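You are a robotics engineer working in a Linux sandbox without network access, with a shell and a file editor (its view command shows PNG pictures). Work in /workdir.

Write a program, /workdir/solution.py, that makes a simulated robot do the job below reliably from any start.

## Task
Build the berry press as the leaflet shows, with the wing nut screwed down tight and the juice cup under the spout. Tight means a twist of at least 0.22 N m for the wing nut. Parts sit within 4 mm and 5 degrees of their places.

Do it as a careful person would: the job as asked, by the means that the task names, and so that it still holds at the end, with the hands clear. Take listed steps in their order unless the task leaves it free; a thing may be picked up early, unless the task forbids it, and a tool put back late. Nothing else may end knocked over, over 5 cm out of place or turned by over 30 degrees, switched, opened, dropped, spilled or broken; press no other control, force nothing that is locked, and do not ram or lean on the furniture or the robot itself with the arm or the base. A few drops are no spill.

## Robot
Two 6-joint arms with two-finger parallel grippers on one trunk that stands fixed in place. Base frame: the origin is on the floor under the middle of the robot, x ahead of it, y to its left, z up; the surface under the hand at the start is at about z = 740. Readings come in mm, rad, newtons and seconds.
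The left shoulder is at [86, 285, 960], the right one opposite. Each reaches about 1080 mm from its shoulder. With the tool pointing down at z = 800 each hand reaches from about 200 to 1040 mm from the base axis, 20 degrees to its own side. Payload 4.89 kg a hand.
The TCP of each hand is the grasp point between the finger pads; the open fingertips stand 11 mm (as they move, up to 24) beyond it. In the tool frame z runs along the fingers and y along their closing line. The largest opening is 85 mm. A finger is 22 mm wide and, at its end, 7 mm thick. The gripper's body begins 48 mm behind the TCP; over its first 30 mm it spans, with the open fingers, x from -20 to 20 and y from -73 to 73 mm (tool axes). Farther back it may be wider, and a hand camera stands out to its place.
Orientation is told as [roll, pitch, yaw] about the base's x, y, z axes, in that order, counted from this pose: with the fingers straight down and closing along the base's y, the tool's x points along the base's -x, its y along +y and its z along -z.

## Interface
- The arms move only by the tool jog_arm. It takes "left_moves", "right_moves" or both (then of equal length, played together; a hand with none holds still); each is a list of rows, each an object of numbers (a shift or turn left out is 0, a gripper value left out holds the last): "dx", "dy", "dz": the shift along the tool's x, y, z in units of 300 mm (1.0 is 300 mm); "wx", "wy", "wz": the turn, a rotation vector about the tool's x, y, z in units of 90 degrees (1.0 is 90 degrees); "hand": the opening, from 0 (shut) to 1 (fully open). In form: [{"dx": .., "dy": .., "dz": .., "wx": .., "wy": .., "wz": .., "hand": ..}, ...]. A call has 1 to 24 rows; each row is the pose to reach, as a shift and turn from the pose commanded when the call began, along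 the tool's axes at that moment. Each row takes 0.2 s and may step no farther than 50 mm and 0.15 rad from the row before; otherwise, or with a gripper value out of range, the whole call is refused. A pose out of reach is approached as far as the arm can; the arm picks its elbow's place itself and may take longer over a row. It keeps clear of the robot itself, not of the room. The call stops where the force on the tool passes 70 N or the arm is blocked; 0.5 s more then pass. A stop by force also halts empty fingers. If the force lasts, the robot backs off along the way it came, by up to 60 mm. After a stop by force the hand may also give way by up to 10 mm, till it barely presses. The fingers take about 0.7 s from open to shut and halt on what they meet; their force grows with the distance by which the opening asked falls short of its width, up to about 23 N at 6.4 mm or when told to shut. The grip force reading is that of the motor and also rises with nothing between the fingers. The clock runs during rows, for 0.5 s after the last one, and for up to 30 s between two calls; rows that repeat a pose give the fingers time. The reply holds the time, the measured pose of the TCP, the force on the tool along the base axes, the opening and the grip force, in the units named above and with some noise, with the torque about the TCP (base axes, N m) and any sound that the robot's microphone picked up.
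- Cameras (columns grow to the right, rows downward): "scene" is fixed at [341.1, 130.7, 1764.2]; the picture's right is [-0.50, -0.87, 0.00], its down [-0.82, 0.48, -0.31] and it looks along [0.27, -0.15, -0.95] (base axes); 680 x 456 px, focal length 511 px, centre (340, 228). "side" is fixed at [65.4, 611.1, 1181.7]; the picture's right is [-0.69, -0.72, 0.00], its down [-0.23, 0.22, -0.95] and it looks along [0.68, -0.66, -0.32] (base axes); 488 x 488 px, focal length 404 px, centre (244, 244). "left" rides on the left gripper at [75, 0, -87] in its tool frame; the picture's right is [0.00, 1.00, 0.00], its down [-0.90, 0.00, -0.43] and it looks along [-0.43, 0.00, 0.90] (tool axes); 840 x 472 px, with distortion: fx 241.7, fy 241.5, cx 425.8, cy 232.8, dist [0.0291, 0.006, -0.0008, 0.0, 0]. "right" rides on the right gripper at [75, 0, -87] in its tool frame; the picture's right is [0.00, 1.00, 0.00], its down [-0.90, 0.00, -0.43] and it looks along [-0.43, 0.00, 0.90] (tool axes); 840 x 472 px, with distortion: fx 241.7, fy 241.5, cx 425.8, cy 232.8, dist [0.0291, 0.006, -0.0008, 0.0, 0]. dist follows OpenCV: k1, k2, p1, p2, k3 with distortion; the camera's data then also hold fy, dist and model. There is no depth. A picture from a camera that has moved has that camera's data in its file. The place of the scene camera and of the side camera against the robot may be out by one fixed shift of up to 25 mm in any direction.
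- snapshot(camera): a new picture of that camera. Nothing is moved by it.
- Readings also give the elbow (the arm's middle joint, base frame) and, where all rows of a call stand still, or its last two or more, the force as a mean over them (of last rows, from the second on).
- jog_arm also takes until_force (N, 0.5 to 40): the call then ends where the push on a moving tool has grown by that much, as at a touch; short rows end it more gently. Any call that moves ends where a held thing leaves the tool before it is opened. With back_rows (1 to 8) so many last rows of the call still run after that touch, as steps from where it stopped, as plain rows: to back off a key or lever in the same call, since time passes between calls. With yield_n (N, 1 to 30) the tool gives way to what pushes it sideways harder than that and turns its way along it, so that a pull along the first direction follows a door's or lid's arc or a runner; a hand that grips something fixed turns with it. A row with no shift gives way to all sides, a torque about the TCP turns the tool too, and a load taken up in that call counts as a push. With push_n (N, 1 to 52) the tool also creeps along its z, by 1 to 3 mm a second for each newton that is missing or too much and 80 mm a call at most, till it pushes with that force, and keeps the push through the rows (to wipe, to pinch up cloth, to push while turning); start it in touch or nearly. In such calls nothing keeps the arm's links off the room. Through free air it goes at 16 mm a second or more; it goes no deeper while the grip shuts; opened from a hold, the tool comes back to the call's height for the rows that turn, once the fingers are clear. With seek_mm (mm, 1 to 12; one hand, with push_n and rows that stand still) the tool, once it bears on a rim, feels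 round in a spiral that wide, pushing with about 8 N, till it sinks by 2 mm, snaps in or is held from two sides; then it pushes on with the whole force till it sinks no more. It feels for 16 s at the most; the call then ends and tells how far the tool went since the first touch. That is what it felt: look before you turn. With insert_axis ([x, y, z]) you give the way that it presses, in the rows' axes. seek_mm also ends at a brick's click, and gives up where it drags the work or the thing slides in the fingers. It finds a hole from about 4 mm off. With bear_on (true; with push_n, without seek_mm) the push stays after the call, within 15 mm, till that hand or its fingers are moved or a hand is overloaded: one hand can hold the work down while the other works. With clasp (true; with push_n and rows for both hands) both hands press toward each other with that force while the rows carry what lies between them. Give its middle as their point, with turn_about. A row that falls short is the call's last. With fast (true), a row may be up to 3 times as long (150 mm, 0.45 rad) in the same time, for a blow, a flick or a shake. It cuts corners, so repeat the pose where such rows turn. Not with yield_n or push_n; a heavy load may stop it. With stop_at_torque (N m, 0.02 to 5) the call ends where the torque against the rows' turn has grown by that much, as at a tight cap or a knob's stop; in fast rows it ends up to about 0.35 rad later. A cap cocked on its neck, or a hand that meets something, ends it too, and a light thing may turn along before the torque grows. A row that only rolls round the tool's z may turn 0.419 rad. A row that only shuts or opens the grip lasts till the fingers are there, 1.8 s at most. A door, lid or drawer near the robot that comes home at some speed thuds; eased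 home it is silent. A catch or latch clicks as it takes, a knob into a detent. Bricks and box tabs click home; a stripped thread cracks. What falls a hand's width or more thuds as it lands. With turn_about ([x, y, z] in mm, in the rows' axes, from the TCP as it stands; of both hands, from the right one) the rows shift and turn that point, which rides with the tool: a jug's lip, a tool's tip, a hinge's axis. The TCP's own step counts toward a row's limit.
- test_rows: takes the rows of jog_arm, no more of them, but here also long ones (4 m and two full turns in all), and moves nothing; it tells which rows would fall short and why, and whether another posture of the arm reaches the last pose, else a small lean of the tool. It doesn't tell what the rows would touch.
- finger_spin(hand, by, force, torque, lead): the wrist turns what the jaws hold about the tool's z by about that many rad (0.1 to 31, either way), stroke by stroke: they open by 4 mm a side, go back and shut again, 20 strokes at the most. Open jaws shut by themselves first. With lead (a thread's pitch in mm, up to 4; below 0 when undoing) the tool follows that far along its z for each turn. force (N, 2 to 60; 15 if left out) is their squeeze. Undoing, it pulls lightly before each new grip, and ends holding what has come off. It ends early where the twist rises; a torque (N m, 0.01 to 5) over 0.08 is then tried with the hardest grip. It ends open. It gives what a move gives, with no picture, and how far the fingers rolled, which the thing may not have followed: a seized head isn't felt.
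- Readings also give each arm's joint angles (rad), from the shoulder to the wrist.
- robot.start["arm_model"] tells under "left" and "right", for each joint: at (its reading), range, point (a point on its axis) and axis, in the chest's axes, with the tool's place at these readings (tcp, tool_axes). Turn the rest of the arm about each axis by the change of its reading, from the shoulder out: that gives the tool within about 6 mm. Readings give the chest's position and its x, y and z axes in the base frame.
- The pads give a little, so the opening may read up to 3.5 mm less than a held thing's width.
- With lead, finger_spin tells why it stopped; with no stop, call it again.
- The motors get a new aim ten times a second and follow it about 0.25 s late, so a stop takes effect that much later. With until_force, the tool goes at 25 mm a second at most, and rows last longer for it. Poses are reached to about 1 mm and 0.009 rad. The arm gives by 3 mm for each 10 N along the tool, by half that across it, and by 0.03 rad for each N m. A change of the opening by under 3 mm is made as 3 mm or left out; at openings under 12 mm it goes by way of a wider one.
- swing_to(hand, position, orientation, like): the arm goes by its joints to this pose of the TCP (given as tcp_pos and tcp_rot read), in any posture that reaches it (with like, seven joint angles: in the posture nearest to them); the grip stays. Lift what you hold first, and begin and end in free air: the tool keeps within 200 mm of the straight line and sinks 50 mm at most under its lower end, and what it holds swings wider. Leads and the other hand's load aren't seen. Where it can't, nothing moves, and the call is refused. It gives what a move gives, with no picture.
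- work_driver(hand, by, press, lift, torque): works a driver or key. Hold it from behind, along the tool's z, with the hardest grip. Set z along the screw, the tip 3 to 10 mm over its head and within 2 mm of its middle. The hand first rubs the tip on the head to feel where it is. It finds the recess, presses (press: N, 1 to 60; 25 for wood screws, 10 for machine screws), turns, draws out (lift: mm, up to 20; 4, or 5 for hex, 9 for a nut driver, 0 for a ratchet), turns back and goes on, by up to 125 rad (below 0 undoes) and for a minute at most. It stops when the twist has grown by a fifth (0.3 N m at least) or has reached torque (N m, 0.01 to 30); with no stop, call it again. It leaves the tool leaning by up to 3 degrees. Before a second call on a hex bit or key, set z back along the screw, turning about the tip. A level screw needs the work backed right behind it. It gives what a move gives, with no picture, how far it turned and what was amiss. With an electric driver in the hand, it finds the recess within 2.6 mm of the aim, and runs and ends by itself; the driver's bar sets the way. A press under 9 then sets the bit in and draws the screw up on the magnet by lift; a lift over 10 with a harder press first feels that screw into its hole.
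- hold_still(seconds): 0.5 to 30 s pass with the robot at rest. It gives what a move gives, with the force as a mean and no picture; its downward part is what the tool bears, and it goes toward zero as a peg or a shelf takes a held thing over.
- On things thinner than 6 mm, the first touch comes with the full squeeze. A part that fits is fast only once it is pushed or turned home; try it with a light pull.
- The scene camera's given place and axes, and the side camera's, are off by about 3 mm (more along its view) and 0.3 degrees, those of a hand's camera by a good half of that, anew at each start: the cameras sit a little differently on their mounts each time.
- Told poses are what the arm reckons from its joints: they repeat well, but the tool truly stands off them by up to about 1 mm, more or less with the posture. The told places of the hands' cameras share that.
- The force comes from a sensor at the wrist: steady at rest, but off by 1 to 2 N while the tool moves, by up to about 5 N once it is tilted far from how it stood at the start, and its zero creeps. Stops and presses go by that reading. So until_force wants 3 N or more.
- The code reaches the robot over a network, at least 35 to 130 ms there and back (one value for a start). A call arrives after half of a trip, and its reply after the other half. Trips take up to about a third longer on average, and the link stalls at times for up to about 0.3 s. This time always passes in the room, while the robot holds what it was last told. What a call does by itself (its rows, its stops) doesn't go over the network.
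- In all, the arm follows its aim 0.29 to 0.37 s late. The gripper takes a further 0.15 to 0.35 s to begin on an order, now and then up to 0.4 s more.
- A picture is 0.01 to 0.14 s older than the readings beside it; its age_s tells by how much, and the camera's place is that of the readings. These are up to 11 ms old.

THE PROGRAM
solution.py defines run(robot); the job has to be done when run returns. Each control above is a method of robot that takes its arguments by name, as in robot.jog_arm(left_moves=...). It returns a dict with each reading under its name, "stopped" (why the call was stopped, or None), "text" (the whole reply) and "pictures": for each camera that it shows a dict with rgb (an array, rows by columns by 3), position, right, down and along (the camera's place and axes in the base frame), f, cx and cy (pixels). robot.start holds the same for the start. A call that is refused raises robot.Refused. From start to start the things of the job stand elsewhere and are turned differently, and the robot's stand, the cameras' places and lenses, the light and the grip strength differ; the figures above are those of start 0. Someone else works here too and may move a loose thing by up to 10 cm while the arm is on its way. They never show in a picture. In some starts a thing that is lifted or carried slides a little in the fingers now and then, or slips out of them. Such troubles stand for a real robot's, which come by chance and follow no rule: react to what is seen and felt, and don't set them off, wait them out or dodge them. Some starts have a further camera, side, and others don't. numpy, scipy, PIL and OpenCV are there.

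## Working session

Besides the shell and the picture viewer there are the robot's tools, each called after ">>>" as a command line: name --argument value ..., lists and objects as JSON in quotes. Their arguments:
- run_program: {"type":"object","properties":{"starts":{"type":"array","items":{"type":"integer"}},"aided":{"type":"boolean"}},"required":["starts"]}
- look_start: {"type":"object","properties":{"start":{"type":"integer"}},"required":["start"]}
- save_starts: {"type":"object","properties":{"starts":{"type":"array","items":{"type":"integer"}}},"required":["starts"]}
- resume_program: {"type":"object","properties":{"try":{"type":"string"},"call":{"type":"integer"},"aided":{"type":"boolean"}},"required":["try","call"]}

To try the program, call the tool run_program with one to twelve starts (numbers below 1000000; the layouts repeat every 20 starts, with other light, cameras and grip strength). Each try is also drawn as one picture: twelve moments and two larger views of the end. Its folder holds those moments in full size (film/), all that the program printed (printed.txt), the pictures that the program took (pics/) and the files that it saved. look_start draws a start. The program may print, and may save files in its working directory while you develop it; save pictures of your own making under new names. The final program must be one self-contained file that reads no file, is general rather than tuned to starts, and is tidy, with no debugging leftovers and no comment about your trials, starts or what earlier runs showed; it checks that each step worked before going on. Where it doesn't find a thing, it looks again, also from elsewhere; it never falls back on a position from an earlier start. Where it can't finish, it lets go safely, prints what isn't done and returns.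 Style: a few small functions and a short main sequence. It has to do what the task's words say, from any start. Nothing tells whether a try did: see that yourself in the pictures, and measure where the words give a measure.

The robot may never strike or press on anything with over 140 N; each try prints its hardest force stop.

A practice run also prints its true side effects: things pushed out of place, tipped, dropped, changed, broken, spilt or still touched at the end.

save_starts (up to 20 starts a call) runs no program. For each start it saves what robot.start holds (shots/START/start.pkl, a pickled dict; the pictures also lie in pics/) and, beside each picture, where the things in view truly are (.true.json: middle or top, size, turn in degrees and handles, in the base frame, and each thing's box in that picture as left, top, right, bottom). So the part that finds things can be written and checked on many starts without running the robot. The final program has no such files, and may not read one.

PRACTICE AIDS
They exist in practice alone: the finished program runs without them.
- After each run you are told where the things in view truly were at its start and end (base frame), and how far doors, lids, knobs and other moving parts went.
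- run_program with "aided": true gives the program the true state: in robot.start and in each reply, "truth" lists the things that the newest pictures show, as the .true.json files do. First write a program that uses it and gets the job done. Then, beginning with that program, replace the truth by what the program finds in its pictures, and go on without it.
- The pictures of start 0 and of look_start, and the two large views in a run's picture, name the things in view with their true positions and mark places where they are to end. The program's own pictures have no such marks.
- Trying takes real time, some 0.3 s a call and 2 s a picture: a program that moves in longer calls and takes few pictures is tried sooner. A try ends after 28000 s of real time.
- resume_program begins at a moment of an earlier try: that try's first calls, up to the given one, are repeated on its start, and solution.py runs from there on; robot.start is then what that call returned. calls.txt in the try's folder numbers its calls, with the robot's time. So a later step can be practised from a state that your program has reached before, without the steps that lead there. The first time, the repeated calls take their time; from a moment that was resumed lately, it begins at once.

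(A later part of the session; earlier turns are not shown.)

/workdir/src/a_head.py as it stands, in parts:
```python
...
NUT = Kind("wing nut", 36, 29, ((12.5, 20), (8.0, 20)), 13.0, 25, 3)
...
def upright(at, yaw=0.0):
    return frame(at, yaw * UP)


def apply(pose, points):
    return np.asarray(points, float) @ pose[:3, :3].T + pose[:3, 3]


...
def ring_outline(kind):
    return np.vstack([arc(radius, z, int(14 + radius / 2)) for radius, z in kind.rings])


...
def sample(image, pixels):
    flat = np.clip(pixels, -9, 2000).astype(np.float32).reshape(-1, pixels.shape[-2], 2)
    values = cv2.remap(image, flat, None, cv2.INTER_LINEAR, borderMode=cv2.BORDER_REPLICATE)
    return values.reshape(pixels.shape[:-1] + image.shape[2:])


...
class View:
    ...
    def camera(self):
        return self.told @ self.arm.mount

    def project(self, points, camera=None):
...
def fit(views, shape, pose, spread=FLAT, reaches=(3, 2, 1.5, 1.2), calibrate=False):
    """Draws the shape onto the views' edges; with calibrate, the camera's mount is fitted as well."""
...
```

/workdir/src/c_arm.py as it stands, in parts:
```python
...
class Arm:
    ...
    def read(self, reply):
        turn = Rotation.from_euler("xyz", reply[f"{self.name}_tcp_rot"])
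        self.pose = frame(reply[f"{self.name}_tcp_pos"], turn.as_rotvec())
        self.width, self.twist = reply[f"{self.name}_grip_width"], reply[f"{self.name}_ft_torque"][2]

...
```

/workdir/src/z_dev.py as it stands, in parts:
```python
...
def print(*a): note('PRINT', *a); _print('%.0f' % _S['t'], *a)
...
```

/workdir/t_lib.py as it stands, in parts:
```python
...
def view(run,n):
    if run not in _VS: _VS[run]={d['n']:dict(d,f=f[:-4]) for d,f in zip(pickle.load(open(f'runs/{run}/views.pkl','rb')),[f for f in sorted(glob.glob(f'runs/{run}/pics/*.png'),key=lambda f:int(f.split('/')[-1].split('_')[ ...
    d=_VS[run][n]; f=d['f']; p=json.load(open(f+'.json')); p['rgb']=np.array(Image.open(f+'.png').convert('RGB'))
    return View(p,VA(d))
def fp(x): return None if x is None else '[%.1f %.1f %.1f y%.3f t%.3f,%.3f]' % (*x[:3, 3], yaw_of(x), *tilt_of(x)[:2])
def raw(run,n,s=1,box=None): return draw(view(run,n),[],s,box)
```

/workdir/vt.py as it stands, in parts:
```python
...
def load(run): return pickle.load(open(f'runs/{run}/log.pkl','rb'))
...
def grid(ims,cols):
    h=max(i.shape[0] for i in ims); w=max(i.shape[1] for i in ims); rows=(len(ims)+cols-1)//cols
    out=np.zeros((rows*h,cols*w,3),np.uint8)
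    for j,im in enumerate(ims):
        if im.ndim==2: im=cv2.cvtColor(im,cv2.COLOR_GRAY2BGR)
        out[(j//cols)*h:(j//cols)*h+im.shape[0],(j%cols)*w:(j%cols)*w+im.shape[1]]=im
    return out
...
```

View /workdir/v/a.png

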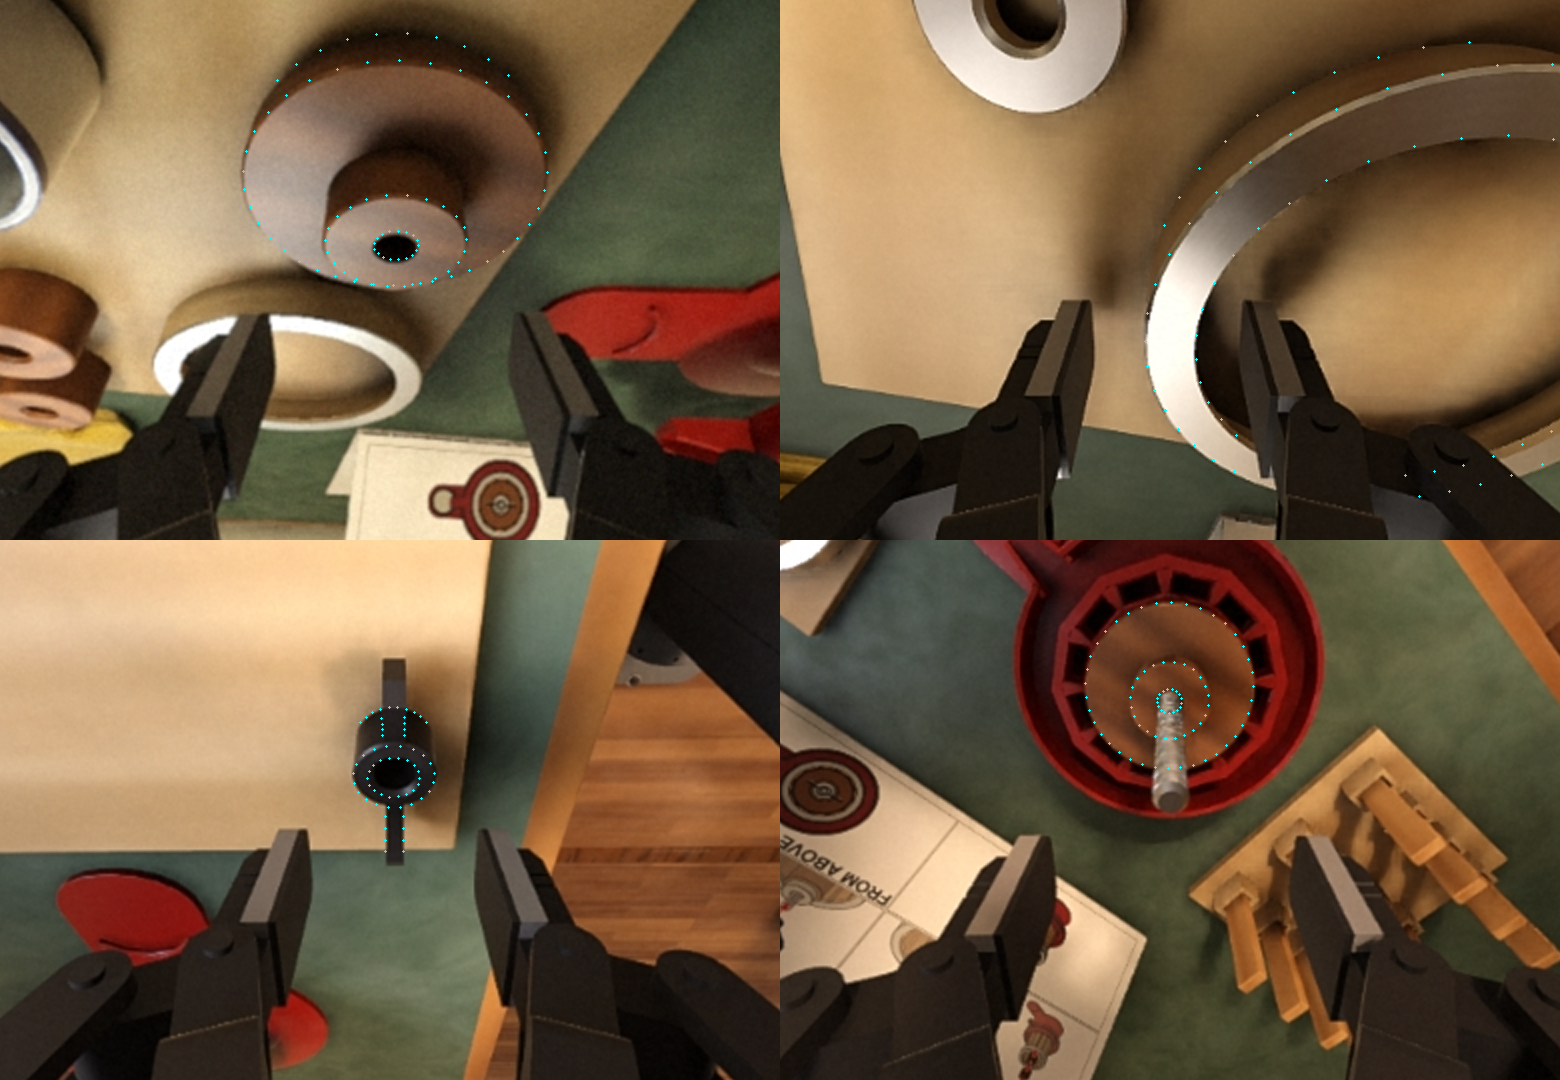

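```bash
cd /workdir && cat > /tmp/a.py <<'E'
exec(open('t_lib.py').read())
ims=[]
run='017_start5'
for n,at,yaw in ((39,(466.5,-159.5,752),1.57),(42,(466.5,-159.5,752),1.57),(341,(466.5,-159.5,752),1.57),(397,(466.5,-159.5,752),1.57),(478,(466.5,-159.5,752),1.57),(473,(466.5,-159.5,752),1.57),(568,(597.4,91.4,952),.313),(492,(597.4,91.6,962),.759)):
    v=view(run,n); p=upright(at,yaw)
    # rectified picture of the wing plane
    xs=np.arange(-45,45,.2); zs=np.arange(45,-15,-.2); X,Z=np.meshgrid(xs,zs); e=apply(inv(p),v.camera[:3,3]); print(n,e.round())
    c=v.project(apply(p,(0,0,15))).astype(int); h=int(min(75,45*241/norm(e)*1.3)); im=v.lens['rgb'][max(c[1]-h,0):c[1]+h,max(c[0]-h,0):c[0]+h,::-1]
    if im.size: ims.append(cv2.resize((255*(im/255)**.6).astype(np.uint8),(300,300),interpolation=cv2.INTER_CUBIC))
    if n in(39,42,341,397):
        P=apply(p,np.dstack([X,np.full_like(X,3*np.sign(e[1])),Z])); im=(255*sample(v.image,v.project(P))[...,::-1]).astype(np.uint8)
        for x in range(-40,41,10): im[:,int((x+45)/.2)]=(0,255,0)
        for z in range(0,41,10): im[int((45-z)/.2)]=(0,255,0)
        ims.append(im)
cv2.imwrite('v/a.png',grid(ims,4))
E
python3 /tmp/a.py
```

```text
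39 [-38. -17. 166.]
42 [-38. -17. 126.]
341 [ -98. -161.  168.]
397 [-166.   19.  100.]
478 [-72.  -0. 113.]
473 [-14.  25. 235.]
568 [-72.   1. 165.]
492 [-20.  71. 155.]
```

View /workdir/v/a.png

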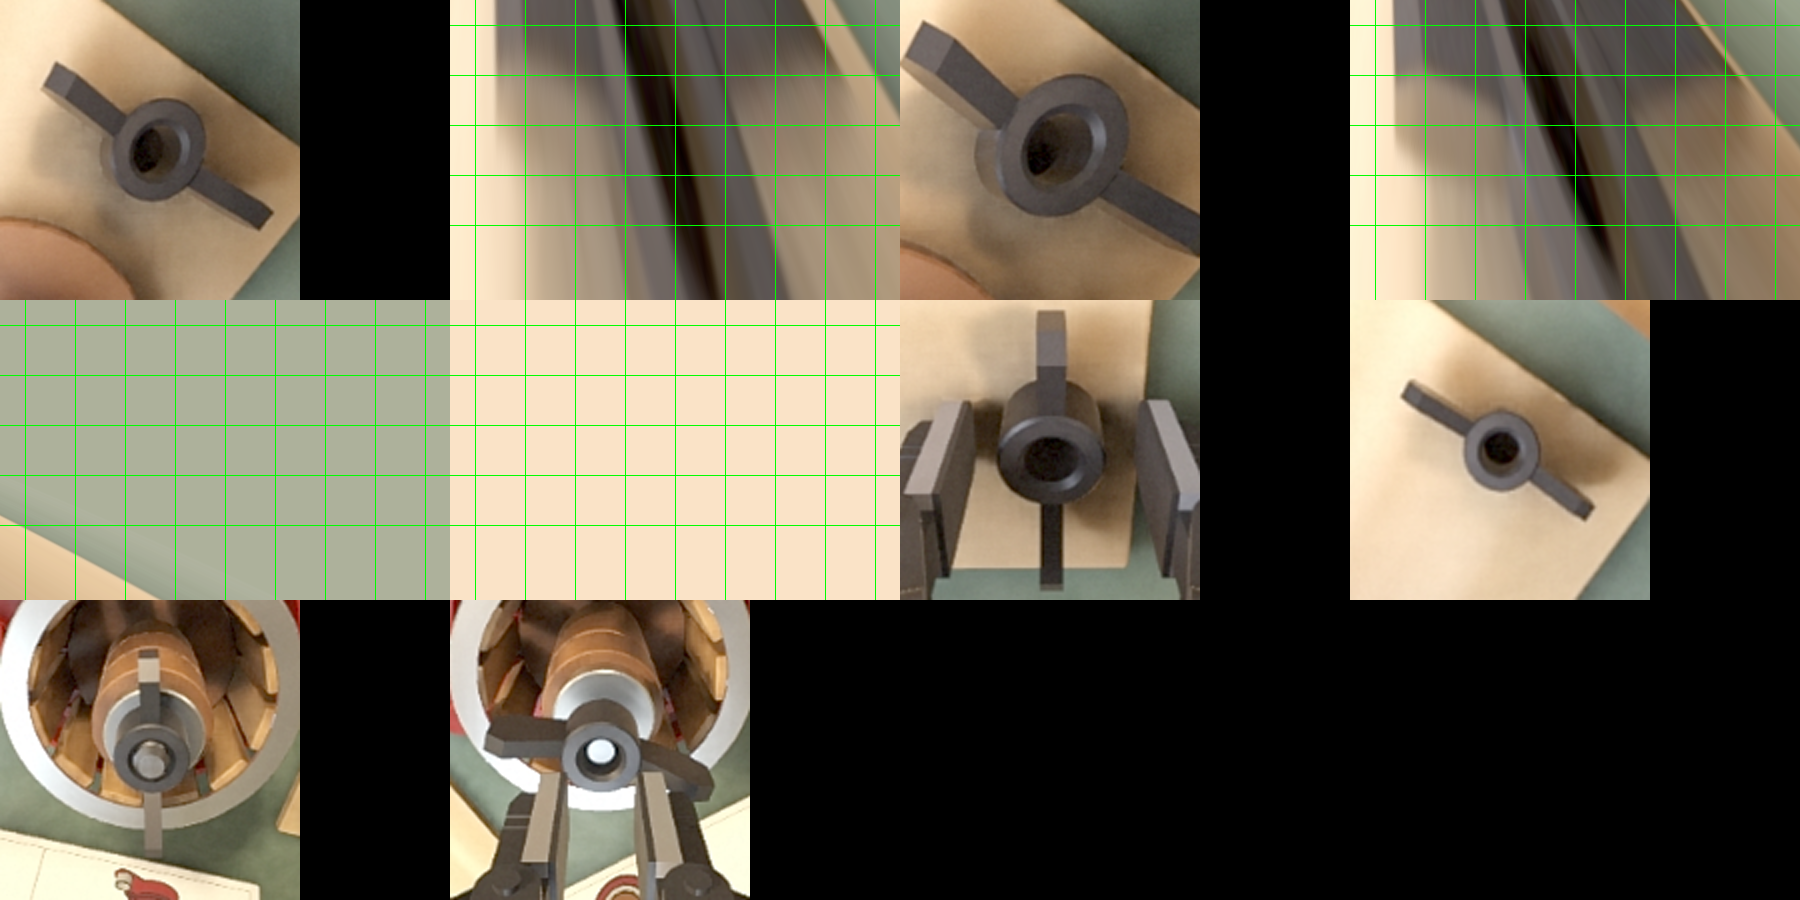

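```bash
cd /workdir && cat > /tmp/a.py <<'E'
exec(open('t_lib.py').read())
ims=[]
run='017_start5'
v=view(run,492); p=fit([v],lambda e:ring_outline(NUT),upright((597.4,91.6,962),.759),(1,1,2,0,0,0)); print(fp(p))
for y in (3,-3):
    xs=np.arange(-45,45,.12); zs=np.arange(45,-10,-.12); X,Z=np.meshgrid(xs,zs)
    P=apply(p,np.dstack([X,np.full_like(X,y),Z])); im=(255*sample(v.image,v.project(P))[...,::-1]).astype(np.uint8)
    for x in range(-40,41,10): im[::3,int((x+45)/.12)]=(0,255,0)
    for z in range(0,41,10): im[int((45-z)/.12),::3]=(0,255,0)
    ims.append(im)
cv2.imwrite('v/a.png',grid(ims,2))
v=view(run,478); p=upright((466.6,-159.5,752),1.57); e=apply(inv(p),v.camera[:3,3]); print(e)
xs=np.arange(-45,70,.25); col=sample(v.image,v.project(apply(p,np.c_[xs,0*xs,0*xs]))[None])[0].mean(1); g=abs(np.diff(col))
print('ground x of edges',[(xs[i],round(float(g[i]),3)) for i in range(1,len(g)-1) if g[i]>=g[i-1] and g[i]>g[i+1] and g[i]>.005])
v=view(run,473); e=apply(inv(p),v.camera[:3,3]); print(e)
xs=np.arange(-55,70,.25); col=sample(v.image,v.project(apply(p,np.c_[xs,0*xs,0*xs+25]))[None])[0].mean(1); g=abs(np.diff(col))
print('z25 x of edges',[(xs[i],round(float(g[i]),3)) for i in range(1,len(g)-1) if g[i]>=g[i-1] and g[i]>g[i+1] and g[i]>.005])
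E
python3 /tmp/a.py
```

```text
[597.7 91.2 962.5 y0.759 t0.000,0.000]
[-72.36481733  -0.33746104 112.68117659]
ground x of edges [(np.float64(-32.0), 0.07), (np.float64(-16.75), 0.039), (np.float64(-2.0), 0.007), (np.float64(-1.25), 0.018), (np.float64(5.25), 0.038), (np.float64(6.0), 0.053), (np.float64(7.5), 0.006), (np.float64(10.0), 0.014), (np.float64(11.5), 0.01), (np.float64(12.0), 0.009), (np.float64(18.0), 0.005), (np.float64(21.25), 0.04), (np.float64(21.75), 0.04), (np.float64(25.25), 0.008), (np.float64(29.0), 0.007), (np.float64(29.75), 0.015), (np.float64(33.0), 0.007), (np.float64(51.5), 0.006), (np.float64(63.75), 0.019), (np.float64(64.75), 0.011), (np.float64(66.5), 0.021), (np.float64(67.0), 0.02), (np.float64(67.5), 0.019)]
[-14.33705921  24.70660901 234.78183645]
z25 x of edges [(np.float64(-36.25), 0.082), (np.float64(-30.5), 0.012), (np.float64(-12.75), 0.022), (np.float64(-8.5), 0.041), (np.float64(-8.0), 0.041), (np.float64(-6.25), 0.036), (np.float64(-5.25), 0.014), (np.float64(-3.75), 0.012), (np.float64(0.5), 0.007), (np.float64(3.0), 0.038), (np.float64(3.5), 0.037), (np.float64(6.0), 0.008), (np.float64(7.25), 0.013), (np.float64(11.25), 0.015), (np.float64(12.25), 0.008), (np.float64(29.75), 0.007), (np.float64(30.5), 0.01), (np.float64(35.25), 0.063), (np.float64(35.75), 0.062), (np.float64(49.0), 0.045), (np.float64(49.75), 0.041), (np.float64(51.75), 0.006), (np.float64(52.5), 0.006)]
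```

View /workdir/v/a.png

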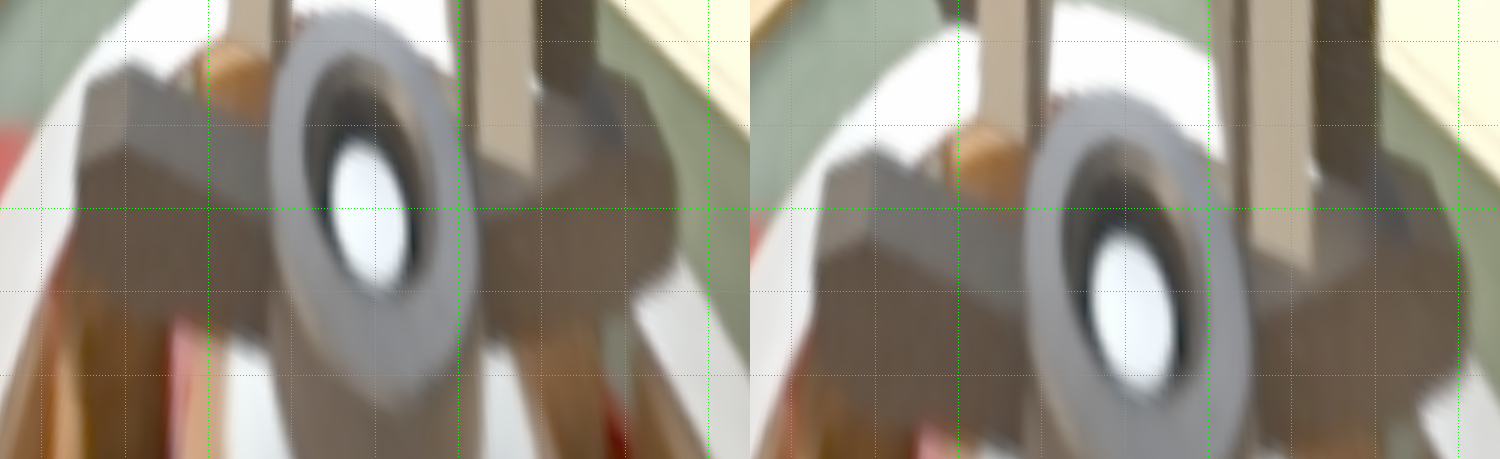

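```bash
cd /workdir && echo "--- start1"; tail -n 32 runs/017_start1/notes.txt | head -14 | cut -c1-200; echo "--- start7"; awk '$2>215 && $2<330' runs/017_start7/notes.txt | cut -c1-150; echo "--- start15"; awk '$2>630 && $2<780' runs/017_start15/notes.txt | cut -c1-330
```

```text
--- start1
 263  460.0   ! left [852.1, 261.8, 1030.2] F [-0.4, -0.1, -0.1] w 0.0 heard: thud, thud
 264  460.0   fit v264 press_ 0.89 OK [851.9 262.5 740.0 y-1.751 t0.000,0.000]
 264  460.0   fit v264 stave_ 0.39 NO [832.8 311.7 802.0 y-2.770 t0.000,0.000]
 267  464.9   fit v267 stave_ 0.78 OK [887.5 556.6 752.0 y0.003 t0.000,0.000]
 271  471.1   take [888.0 556.9 869.5 y0.005 t0.003,-0.002] w 10.1 load [-0.7 -0.7 -117.5 y-0.002 t-0.003,0.002]
 274  475.9   fit v274 press_ 0.90 OK [851.7 262.6 740.0 y-1.753 t0.000,0.000]
 281  488.5   release [833.8 315.2 934.4 y0.338 t0.003,-0.002]
 283  490.5   fit v283 press_ 0.83 OK [851.9 262.5 740.0 y-1.755 t0.000,0.000]
 283  490.5   fit v283 stave_ 0.83 OK [832.1 315.6 802.0 y-2.796 t0.000,0.000]
 283  490.5 ======== True
 283  490.5 > achieve    6
 283  490.5 Traceback (most recent call last):
  File "solution.py", line 1104, in run
    try: _run(_Proxy(robot))
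--- start7
 133  217.7   ! left [741.9, 63.5, 943.0] F [0.2, -0.1, 0.9] w 10.1 stopped in row 4 (left hand): the force on the tool changed by as much
 137  222.6   ! left [743.3, 64.0, 942.5] F [0.2, 0.3, 0.8] w 10.1 stopped in row 4 (left hand): the force on the tool changed by as much
 140  226.4   ! left [745.7, 64.5, 942.2] F [0.7, -0.4, 1.2] w 10.1 stopped in row 4 (left hand): the force on the tool changed by as much
 145  232.4   ! left [744.6, 66.5, 942.4] F [0.4, 0.2, 1.2] w 10.1 stopped in row 4 (left hand): the force on the tool changed by as much
 151  239.7   ! left [742.8, 67.6, 942.5] F [0.2, 0.2, 1.2] w 10.1 stopped in row 4 (left hand): the force on the tool changed by as much
 156  245.8   ! left [741.0, 67.5, 942.5] F [0.6, -0.6, 1.8] w 10.1 stopped in row 4 (left hand): the force on the tool changed by as much
 162  253.1   ! left [740.3, 66.8, 942.4] F [0.5, -0.4, 1.1] w 10.1 stopped in row 4 (left hand): the force on the tool changed by as much
 165  256.8   ! left [739.4, 64.6, 942.3] F [1.1, -0.7, 1.7] w 10.1 stopped in row 4 (left hand): the force on the tool changed by as much
 171  264.1   ! left [739.8, 62.7, 941.9] F [0.2, -0.1, 0.8] w 10.1 stopped in row 4 (left hand): the force on the tool changed by as much
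 177  271.4   ! left [742.1, 62.3, 941.7] F [0.3, 0.2, 1.0] w 10.1 stopped in row 4 (left hand): the force on the tool changed by as much
 181  276.4   ! left [743.3, 62.4, 941.8] F [0.6, -0.1, 0.9] w 10.1 stopped in row 4 (left hand): the force on the tool changed by as much
 186  282.5   ! left [744.9, 62.8, 941.4] F [0.4, -0.3, 1.8] w 10.1 stopped in row 4 (left hand): the force on the tool changed by as much
 187  283.7   PRINT Trouble: the part does not go in
 192  293.5   ! left [848.2, 269.9, 893.7] F [0.4, 0.1, 1.2] w 10.1 stopped in row 5 (left hand): the force on the tool changed by as much
 193  294.9   release [848.2 269.9 893.8 y-0.030 t-0.005,0.002]
 197  300.5   fit v197 press_ 0.93 OK [773.3 111.0 740.0 y-1.637 t0.000,0.000]
 197  300.5   fit v197 stave_ 0.31 NO [736.3 71.5 802.0 y-0.596 t0.000,0.000]
 200  305.0   fit v200 stave_ 0.73 OK [697.4 316.7 752.0 y-0.024 t0.000,0.000]
 203  309.6   take [696.8 316.5 869.9 y-0.023 t0.000,0.000] w 10.1 load [0.6 0.2 -117.9 y-0.001 t0.000,0.000]
 207  315.9   fit v207 press_ 0.91 OK [773.2 111.2 740.0 y-1.637 t0.000,0.000]
 211  324.9   release [741.5 64.5 934.2 y-0.595 t-0.003,-0.001]
 213  326.9   fit v213 press_ 0.90 OK [773.2 111.4 740.0 y-1.633 t0.000,0.000]
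 213  326.9   fit v213 stave_ 0.93 OK [742.7 64.2 802.0 y-0.589 t0.000,0.000]
 213  326.9 ======== True
 213  326.9 > achieve    2
--- start15
 389  638.1   release [824.1 178.3 933.3 y0.661 t0.262,-0.309]
 391  640.0   fit v391 press_ 0.92 OK [827.7 181.9 740.0 y-1.606 t0.000,0.000]
 391  640.0   fit v391 <lambd 0.58 OK [827.4 181.7 887.5 y-1.606 t0.017,-0.018]
 391  640.0 ======== True
 391  640.0 > achieve    spacer 174
 394  644.6   parts v394 cup[697.1 -219.7 752.0 y0.026 t0.000,0.000] 0.92 wash[798.6 -333.7 752.0 y0.000 t0.000,0.000] 0.91 wing[666.0 -109.9 752.0 y1.565 t0.000,0.000] 0.88 spac[694.1 -309.2 745.5 y-0.000 t0.252,0.019] 0.84
 396  648.5   parts v396 wash[802.7 -336.8 740.0 y-0.000 t0.000,0.000] 0.90 cup[697.6 -218.6 752.0 y0.000 t0.000,0.000] 0.89 spac[695.6 -315.6 740.0 y-0.000 t0.000,0.000] 0.88 wing[667.7 -100.0 740.0 y1.618 t0.000,0.000] 0.81
 398  654.1   again (v396 v398) [695.7 -308.4 746.7 y-0.000 t0.272,-0.012] 0.83 TRUE [695.0, -312.0, 760.0] t16
 401  659.4   again (v401) [695.5 -308.1 746.6 y-0.000 t0.270,0.006] 0.80 TRUE [695.0, -312.0, 760.0] t16
 402  661.8   take [693.8 -320.6 772.9 y1.267 t0.678,-0.125] w 47.9 load [-7.2 -0.3 -28.1 y-1.328 t-0.001,0.422]
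 404  665.4   ! right [693.0, -331.5, 1033.0] F [-0.1, 1.9, -1.3] w 36.5 heard: thud / stopped in row 8 (right hand): the held thing left the tool; the comma
 404  665.4   PRINT Trouble: the right arm did not get where it was sent: stopped in row 8 (right hand): the held thing left the tool; the commanded pose is now the measured one
 405  667.5   PRINT Trouble: the part slipped out of the fingers
 407  671.2   parts v407 cup[697.1 -219.6 752.0 y0.032 t0.000,0.000] 0.92 wash[798.7 -334.0 752.0 y-0.000 t0.000,0.000] 0.89 wing[665.9 -109.7 752.0 y1.564 t0.000,0.000] 0.88
 409  675.3   parts v409 wash[802.2 -336.3 740.0 y-0.096 t0.000,0.000] 0.86
 411  679.4   parts v411 wing[664.8 -111.9 740.0 y1.575 t0.000,0.000] 1.01 wash[801.9 -337.5 740.0 y0.000 t0.000,0.000] 0.97 cup[696.9 -220.5 752.0 y0.000 t0.000,0.000] 0.85
 413  683.2   parts v413 spac[1041.4 53.1 754.0 y-0.005 t0.560,-0.059] 0.76
 414  687.4   PRINT Trouble: the right arm did not get where it was sent: None
 416  690.1   fit v416 press_ 0.00 NO [827.5 181.7 740.0 y-1.608 t0.000,0.000]
 416  690.1   fit v416 press_ 0.31 NO [889.1 214.7 740.0 y0.923 t0.000,0.000]
 416  690.1   PRINT Trouble: the press is not where it was
 419  695.1   parts v419 cup[697.1 -219.8 752.0 y0.035 t0.000,0.000] 0.93 wash[802.0 -337.1 740.0 y-0.000 t0.000,0.000] 0.89 wing[665.2 -105.6 740.0 y1.558 t0.000,0.000] 0.88
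 421  698.9   parts v421 wash[802.0 -336.4 740.0 y0.009 t0.000,0.000] 0.84
 423  702.7   parts v423 wing[664.9 -111.9 740.0 y1.571 t0.000,0.000] 1.01 wash[802.2 -337.5 740.0 y0.000 t0.000,0.000] 0.96 cup[697.1 -220.5 752.0 y-0.000 t0.000,0.000] 0.85
 425  706.4   parts v425
 427  711.0   parts v427 wash[799.0 -338.2 752.0 y0.000 t0.000,0.000] 0.93 cup[697.5 -218.4 752.0 y-0.000 t0.000,0.000] 0.86
 429  714.8   parts v429 wash[803.6 -337.6 752.0 y0.073 t0.000,0.000] 0.88
 433  722.6   parts v433 wing[667.4 -118.0 740.0 y1.567 t0.000,0.000] 0.93
 439  734.9   parts v439
 443  741.4   parts v443
 447  747.8   parts v447
 449  752.0   parts v449
 449  752.0   PRINT Trouble: no spacer is in sight
 452  758.0   fit v452 press_ 0.88 OK [827.4 181.9 740.0 y-1.599 t0.000,0.000]
 452  758.0   fit v452 <lambd 0.10 NO [827.2 182.0 915.1 y-1.599 t0.006,-0.004]
 455  765.1   parts v455 cup[697.0 -219.7 752.0 y-0.008 t0.000,0.000] 0.95 wash[798.4 -333.7 752.0 y0.002 t0.000,0.000] 0.91 wing[665.0 -105.5 740.0 y1.565 t0.000,0.000] 0.87
 457  769.4   parts v457 wash[802.0 -336.3 740.0 y0.008 t0.000,0.000] 0.85
 459  773.8   parts v459 wing[664.9 -111.8 740.0 y1.573 t0.000,0.000] 1.02 wash[802.0 -337.6 740.0 y0.000 t0.000,0.000] 0.97 cup[697.0 -220.6 752.0 y0.000 t0.000,0.000] 0.84
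 461  778.1   parts v461 spac[1044.2 48.8 741.1 y-0.001 t0.242,0.056] 0.71
 461  778.1 Traceback (most recent call last):
```

```bash
cd /workdir && echo "--- start1"; awk '$2>440 && $2<461' runs/017_start1/notes.txt | cut -c1-200;  echo "--- start7"; awk '$2>170 && $2<216' runs/017_start7/notes.txt | cut -c1-150; cat > /tmp/a.py <<'E'
exec(open('t_lib.py').read())
ims=[]
V=pickle.load(open('runs/017_start7/views.pkl','rb')); ns=[v['n'] for v in V if 105<v['n']<200]; print(ns)
for n in ns[-3:]: ims.append(raw('017_start7',n,2,(300,120,560,380)))
ims.append(raw('017_start15',401,2,(300,120,560,380)))
ims.append(raw('017_start15',407,1,(160,0,680,400)))
ims.append(raw('017_start15',413,1,(160,0,680,400)))
cv2.imwrite('v/a.png',grid(ims,3))
E
python3 /tmp/a.py
```

```text
--- start1
 250  440.2   release [887.6 305.8 934.1 y-0.689 t-0.002,-0.002]
 252  442.2   fit v252 press_ 0.86 OK [851.5 262.2 740.0 y-1.736 t0.000,0.000]
 252  442.2   fit v252 stave_ 0.97 OK [886.9 305.1 802.0 y2.449 t0.000,0.000]
 252  442.2 ======== True
 252  442.2 > achieve    -5
 255  447.0   fit v255 stave_ 0.60 OK [810.6 556.2 752.0 y0.008 t0.000,0.000]
 260  454.1   take [810.4 556.6 869.9 y0.002 t0.002,-0.003] w 10.1 load [-0.1 -0.6 -117.9 y0.006 t-0.002,0.003]
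 262  457.8   ! left [822.2, 424.1, 1042.1] F [-0.1, 0.4, -0.3] w 0.0 heard: thud / stopped in row 5 (left hand): the held thing left the tool; the comman
 262  457.8   PRINT Trouble: the part slipped out of the fingers
 263  460.0   ! left [852.1, 261.8, 1030.2] F [-0.4, -0.1, -0.1] w 0.0 heard: thud, thud
 264  460.0   fit v264 press_ 0.89 OK [851.9 262.5 740.0 y-1.751 t0.000,0.000]
 264  460.0   fit v264 stave_ 0.39 NO [832.8 311.7 802.0 y-2.770 t0.000,0.000]
--- start7
 102  173.3   fit v102 stave_ 0.90 OK [848.1 270.7 752.0 y-0.024 t0.000,0.000]
 105  177.9   take [848.1 270.2 870.5 y-0.024 t-0.005,0.002] w 10.1 load [0.2 1.1 -118.5 y0.000 t0.005,-0.002]
 109  184.2   fit v109 press_ 0.92 OK [773.2 111.4 740.0 y-1.636 t0.000,0.000]
 113  193.0   ! left [742.5, 64.5, 940.9] F [1.0, 0.2, 1.2] w 10.1 stopped in row 3 (left hand): the force on the tool changed by as much
 118  199.1   ! left [743.3, 64.9, 941.7] F [0.4, 0.0, 0.3] w 10.1 stopped in row 4 (left hand): the force on the tool changed by as much
 124  206.4   ! left [743.5, 65.2, 941.2] F [0.3, -0.3, 1.3] w 10.1 stopped in row 4 (left hand): the force on the tool changed by as much
 127  210.1   ! left [741.4, 65.8, 943.1] F [0.3, -0.2, 1.2] w 10.1 stopped in row 4 (left hand): the force on the tool changed by as much
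 130  213.9   ! left [741.2, 64.9, 943.2] F [0.5, -0.5, 2.0] w 10.1 stopped in row 4 (left hand): the force on the tool changed by as much
[109, 197]
```

View /workdir/v/a.png

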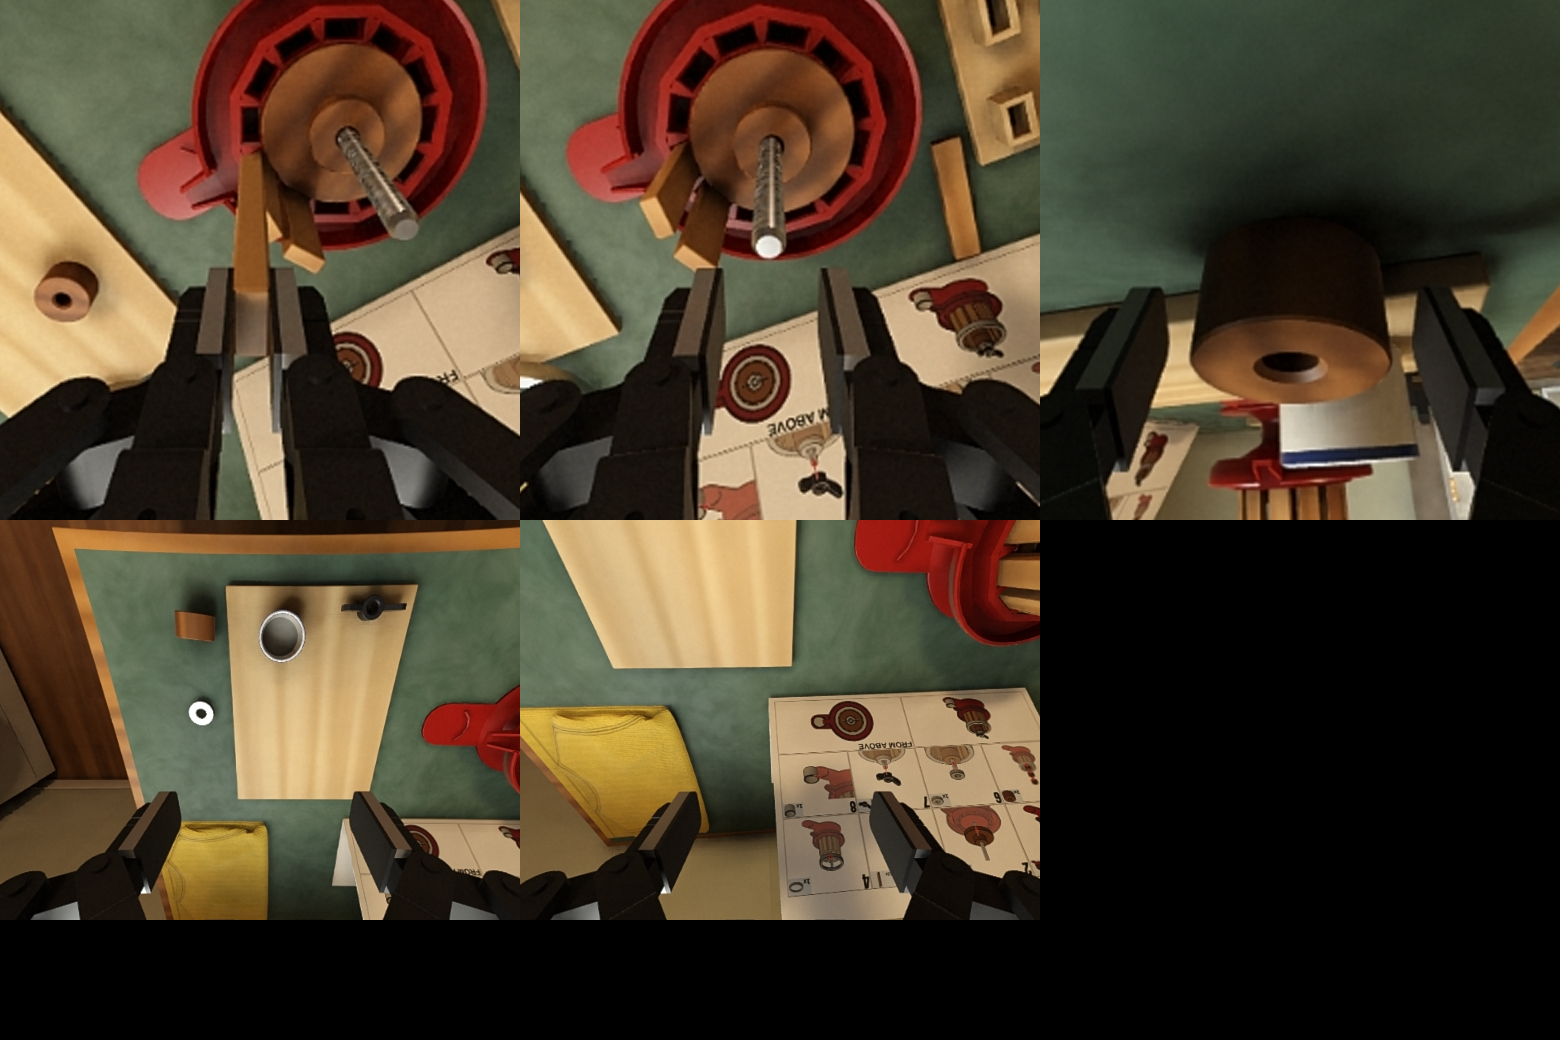

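```bash
cd /workdir && cat > /tmp/a.py <<'E'
import pickle,numpy as np,glob
for run in sorted(glob.glob('runs/017_*')):
    T=pickle.load(open(run+'/trace.pkl','rb')); out=[]
    for i,r in enumerate(T):
        if 'left_tcp_pos' in r and r.get('truth') and 8<r['left_grip_width']<12:
            p=np.array(r['left_tcp_pos']); s=min((t for t in r['truth'] if t['name']=='stave'),key=lambda t:np.linalg.norm(t['centre']-p+[0,0,63]))
            d=s['centre']-p; a=r['left_tcp_rot'][2]; d=np.array([d[0]*np.cos(a)+d[1]*np.sin(a),-d[0]*np.sin(a)+d[1]*np.cos(a),d[2]])
            if abs(d[0])>1.7 or abs(d[2]+63)>1.6 or s['tilt']>1: out.append((i+1,p[2],d.round(1).tolist(),s['tilt']))
    print(run,len(out),out[:6],out[-2:])
E
python3 /tmp/a.py; for s in 0 1 5 7 15; do echo $s $(grep -c "! left" runs/017_start$s/notes.txt); done; grep "! left" runs/017_start{0,5,15}/notes.txt | cut -c1-110
```

```text
runs/017_start0 1 [(87, np.float64(1041.9), [1.8, -0.5, -62.9], 0)] [(87, np.float64(1041.9), [1.8, -0.5, -62.9], 0)]
runs/017_start1 16 [(78, np.float64(1041.2), [-0.4, -1.3, -72.2], 1), (79, np.float64(1042.3), [-0.8, -0.7, -72.3], 0), (80, np.float64(1043.0), [-0.7, -0.7, -72.0], 0), (82, np.float64(1042.9), [0.2, -1.3, -71.9], 0), (83, np.float64(944.0), [0.4, -0.3, -72.0], 0), (84, np.float64(934.3), [0.6, -0.7, -71.3], 0)] [(249, np.float64(934.0), [-0.5, -0.3, -65.0], 0), (279, np.float64(943.5), [-1.8, -0.6, -62.5], 0)]
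runs/017_start12 0 [] []
runs/017_start15 5 [(134, np.float64(1043.1), [-0.4, -2.4, -63.1], 2), (226, np.float64(943.4), [-1.8, -0.3, -63.4], 1), (260, np.float64(1041.7), [-2.0, 0.3, -63.7], 1), (261, np.float64(1041.6), [-2.0, 0.3, -63.6], 1), (263, np.float64(1041.6), [-1.9, 0.6, -63.6], 1)] [(261, np.float64(1041.6), [-2.0, 0.3, -63.6], 1), (263, np.float64(1041.6), [-1.9, 0.6, -63.6], 1)]
runs/017_start5 101 [(68, np.float64(1041.4), [-1.8, 0.1, -63.4], 0), (87, np.float64(869.8), [-2.9, 0.2, -62.8], 0), (88, np.float64(1042.1), [-3.2, 0.2, -63.1], 0), (89, np.float64(1041.9), [-3.1, -0.1, -62.9], 0), (90, np.float64(1042.1), [-3.2, -0.5, -63.1], 0), (92, np.float64(1042.1), [-2.7, 0.3, -63.1], 0)] [(326, np.float64(1041.5), [-2.0, 0.7, -62.5], 0), (330, np.float64(943.5), [-1.9, 0.5, -62.5], 0)]
runs/017_start7 93 [(107, np.float64(1042.4), [-1.7, 0.6, -64.4], 1), (108, np.float64(1043.3), [-0.3, 0.6, -65.3], 0), (110, np.float64(1043.3), [-1.2, -0.4, -65.3], 0), (111, np.float64(1043.2), [-1.4, -0.1, -65.2], 0), (112, np.float64(944.0), [-1.0, 1.0, -65.0], 1), (113, np.float64(940.9), [-0.1, -0.7, -64.9], 0)] [(365, np.float64(1041.3), [-2.2, -0.8, -62.3], 1), (366, np.float64(943.4), [-1.9, -0.3, -62.4], 1)]
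0 1
1 4
5 13
7 24
15 5
runs/017_start0/notes.txt: 152  253.8   ! left [679.6, 97.6, 938.8] F [1.0, 0.3, 1.4] w 10.0 stopped in row 3 
runs/017_start5/notes.txt: 148  251.6   ! left [550.3, 62.3, 940.0] F [-0.2, 0.1, 0.5] w 9.9 stopped in row 3 
runs/017_start5/notes.txt: 154  259.0   ! left [550.4, 63.0, 940.3] F [0.0, 0.5, -0.5] w 9.9 stopped in row 4 
runs/017_start5/notes.txt: 160  266.4   ! left [551.4, 63.4, 940.7] F [0.4, 0.2, 0.0] w 9.9 stopped in row 4 (
runs/017_start5/notes.txt: 166  273.8   ! left [548.4, 64.2, 941.5] F [0.0, 0.3, 0.0] w 9.9 stopped in row 4 (
runs/017_start5/notes.txt: 172  281.1   ! left [548.0, 63.0, 941.7] F [0.2, 0.8, 1.9] w 9.9 stopped in row 4 (
runs/017_start5/notes.txt: 214  351.6   ! left [542.1, 90.6, 939.5] F [0.0, 0.1, 0.4] w 9.9 stopped in row 3 (
runs/017_start5/notes.txt: 218  356.8   ! left [543.4, 90.3, 939.6] F [0.2, 0.6, -0.1] w 9.9 stopped in row 4 
runs/017_start5/notes.txt: 222  361.8   ! left [542.9, 90.7, 939.5] F [0.2, -0.2, 0.9] w 9.9 stopped in row 4 
runs/017_start5/notes.txt: 226  366.7   ! left [541.5, 92.4, 941.1] F [0.3, 1.0, 0.3] w 9.9 stopped in row 3 (
runs/017_start5/notes.txt: 262  428.7   ! left [549.3, 118.8, 938.9] F [0.1, 0.9, 0.6] w 9.9 stopped in row 3 
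runs/017_start5/notes.txt: 268  436.2   ! left [549.8, 118.8, 939.0] F [0.2, 0.5, 0.8] w 9.9 stopped in row 4 
runs/017_start5/notes.txt: 290  471.1   ! left [625.2, 140.5, 939.5] F [-0.3, -0.5, 0.2] w 9.9 stopped in row 
runs/017_start5/notes.txt: 559  977.7   ! left [597.8, 91.8, 980.6] F [-0.7, -0.4, 0.7] w 24.8 stopped in row 
runs/017_start15/notes.txt:  72  125.8   ! left [826.1, 126.8, 938.9] F [0.2, -0.1, 0.3] w 9.9 stopped in row 
runs/017_start15/notes.txt: 191  313.8   ! left [772.5, 185.3, 939.6] F [0.1, -0.1, 0.6] w 9.9 stopped in row 
runs/017_start15/notes.txt: 197  320.9   ! left [773.5, 185.4, 940.1] F [-0.3, 0.0, 1.0] w 9.9 stopped in row 
runs/017_start15/notes.txt: 201  325.8   ! left [773.0, 185.3, 939.1] F [0.1, -0.4, 1.0] w 9.9 stopped in row 
runs/017_start15/notes.txt: 207  333.0   ! left [772.4, 184.8, 939.2] F [-0.3, -0.5, 1.2] w 9.9 stopped in row
```

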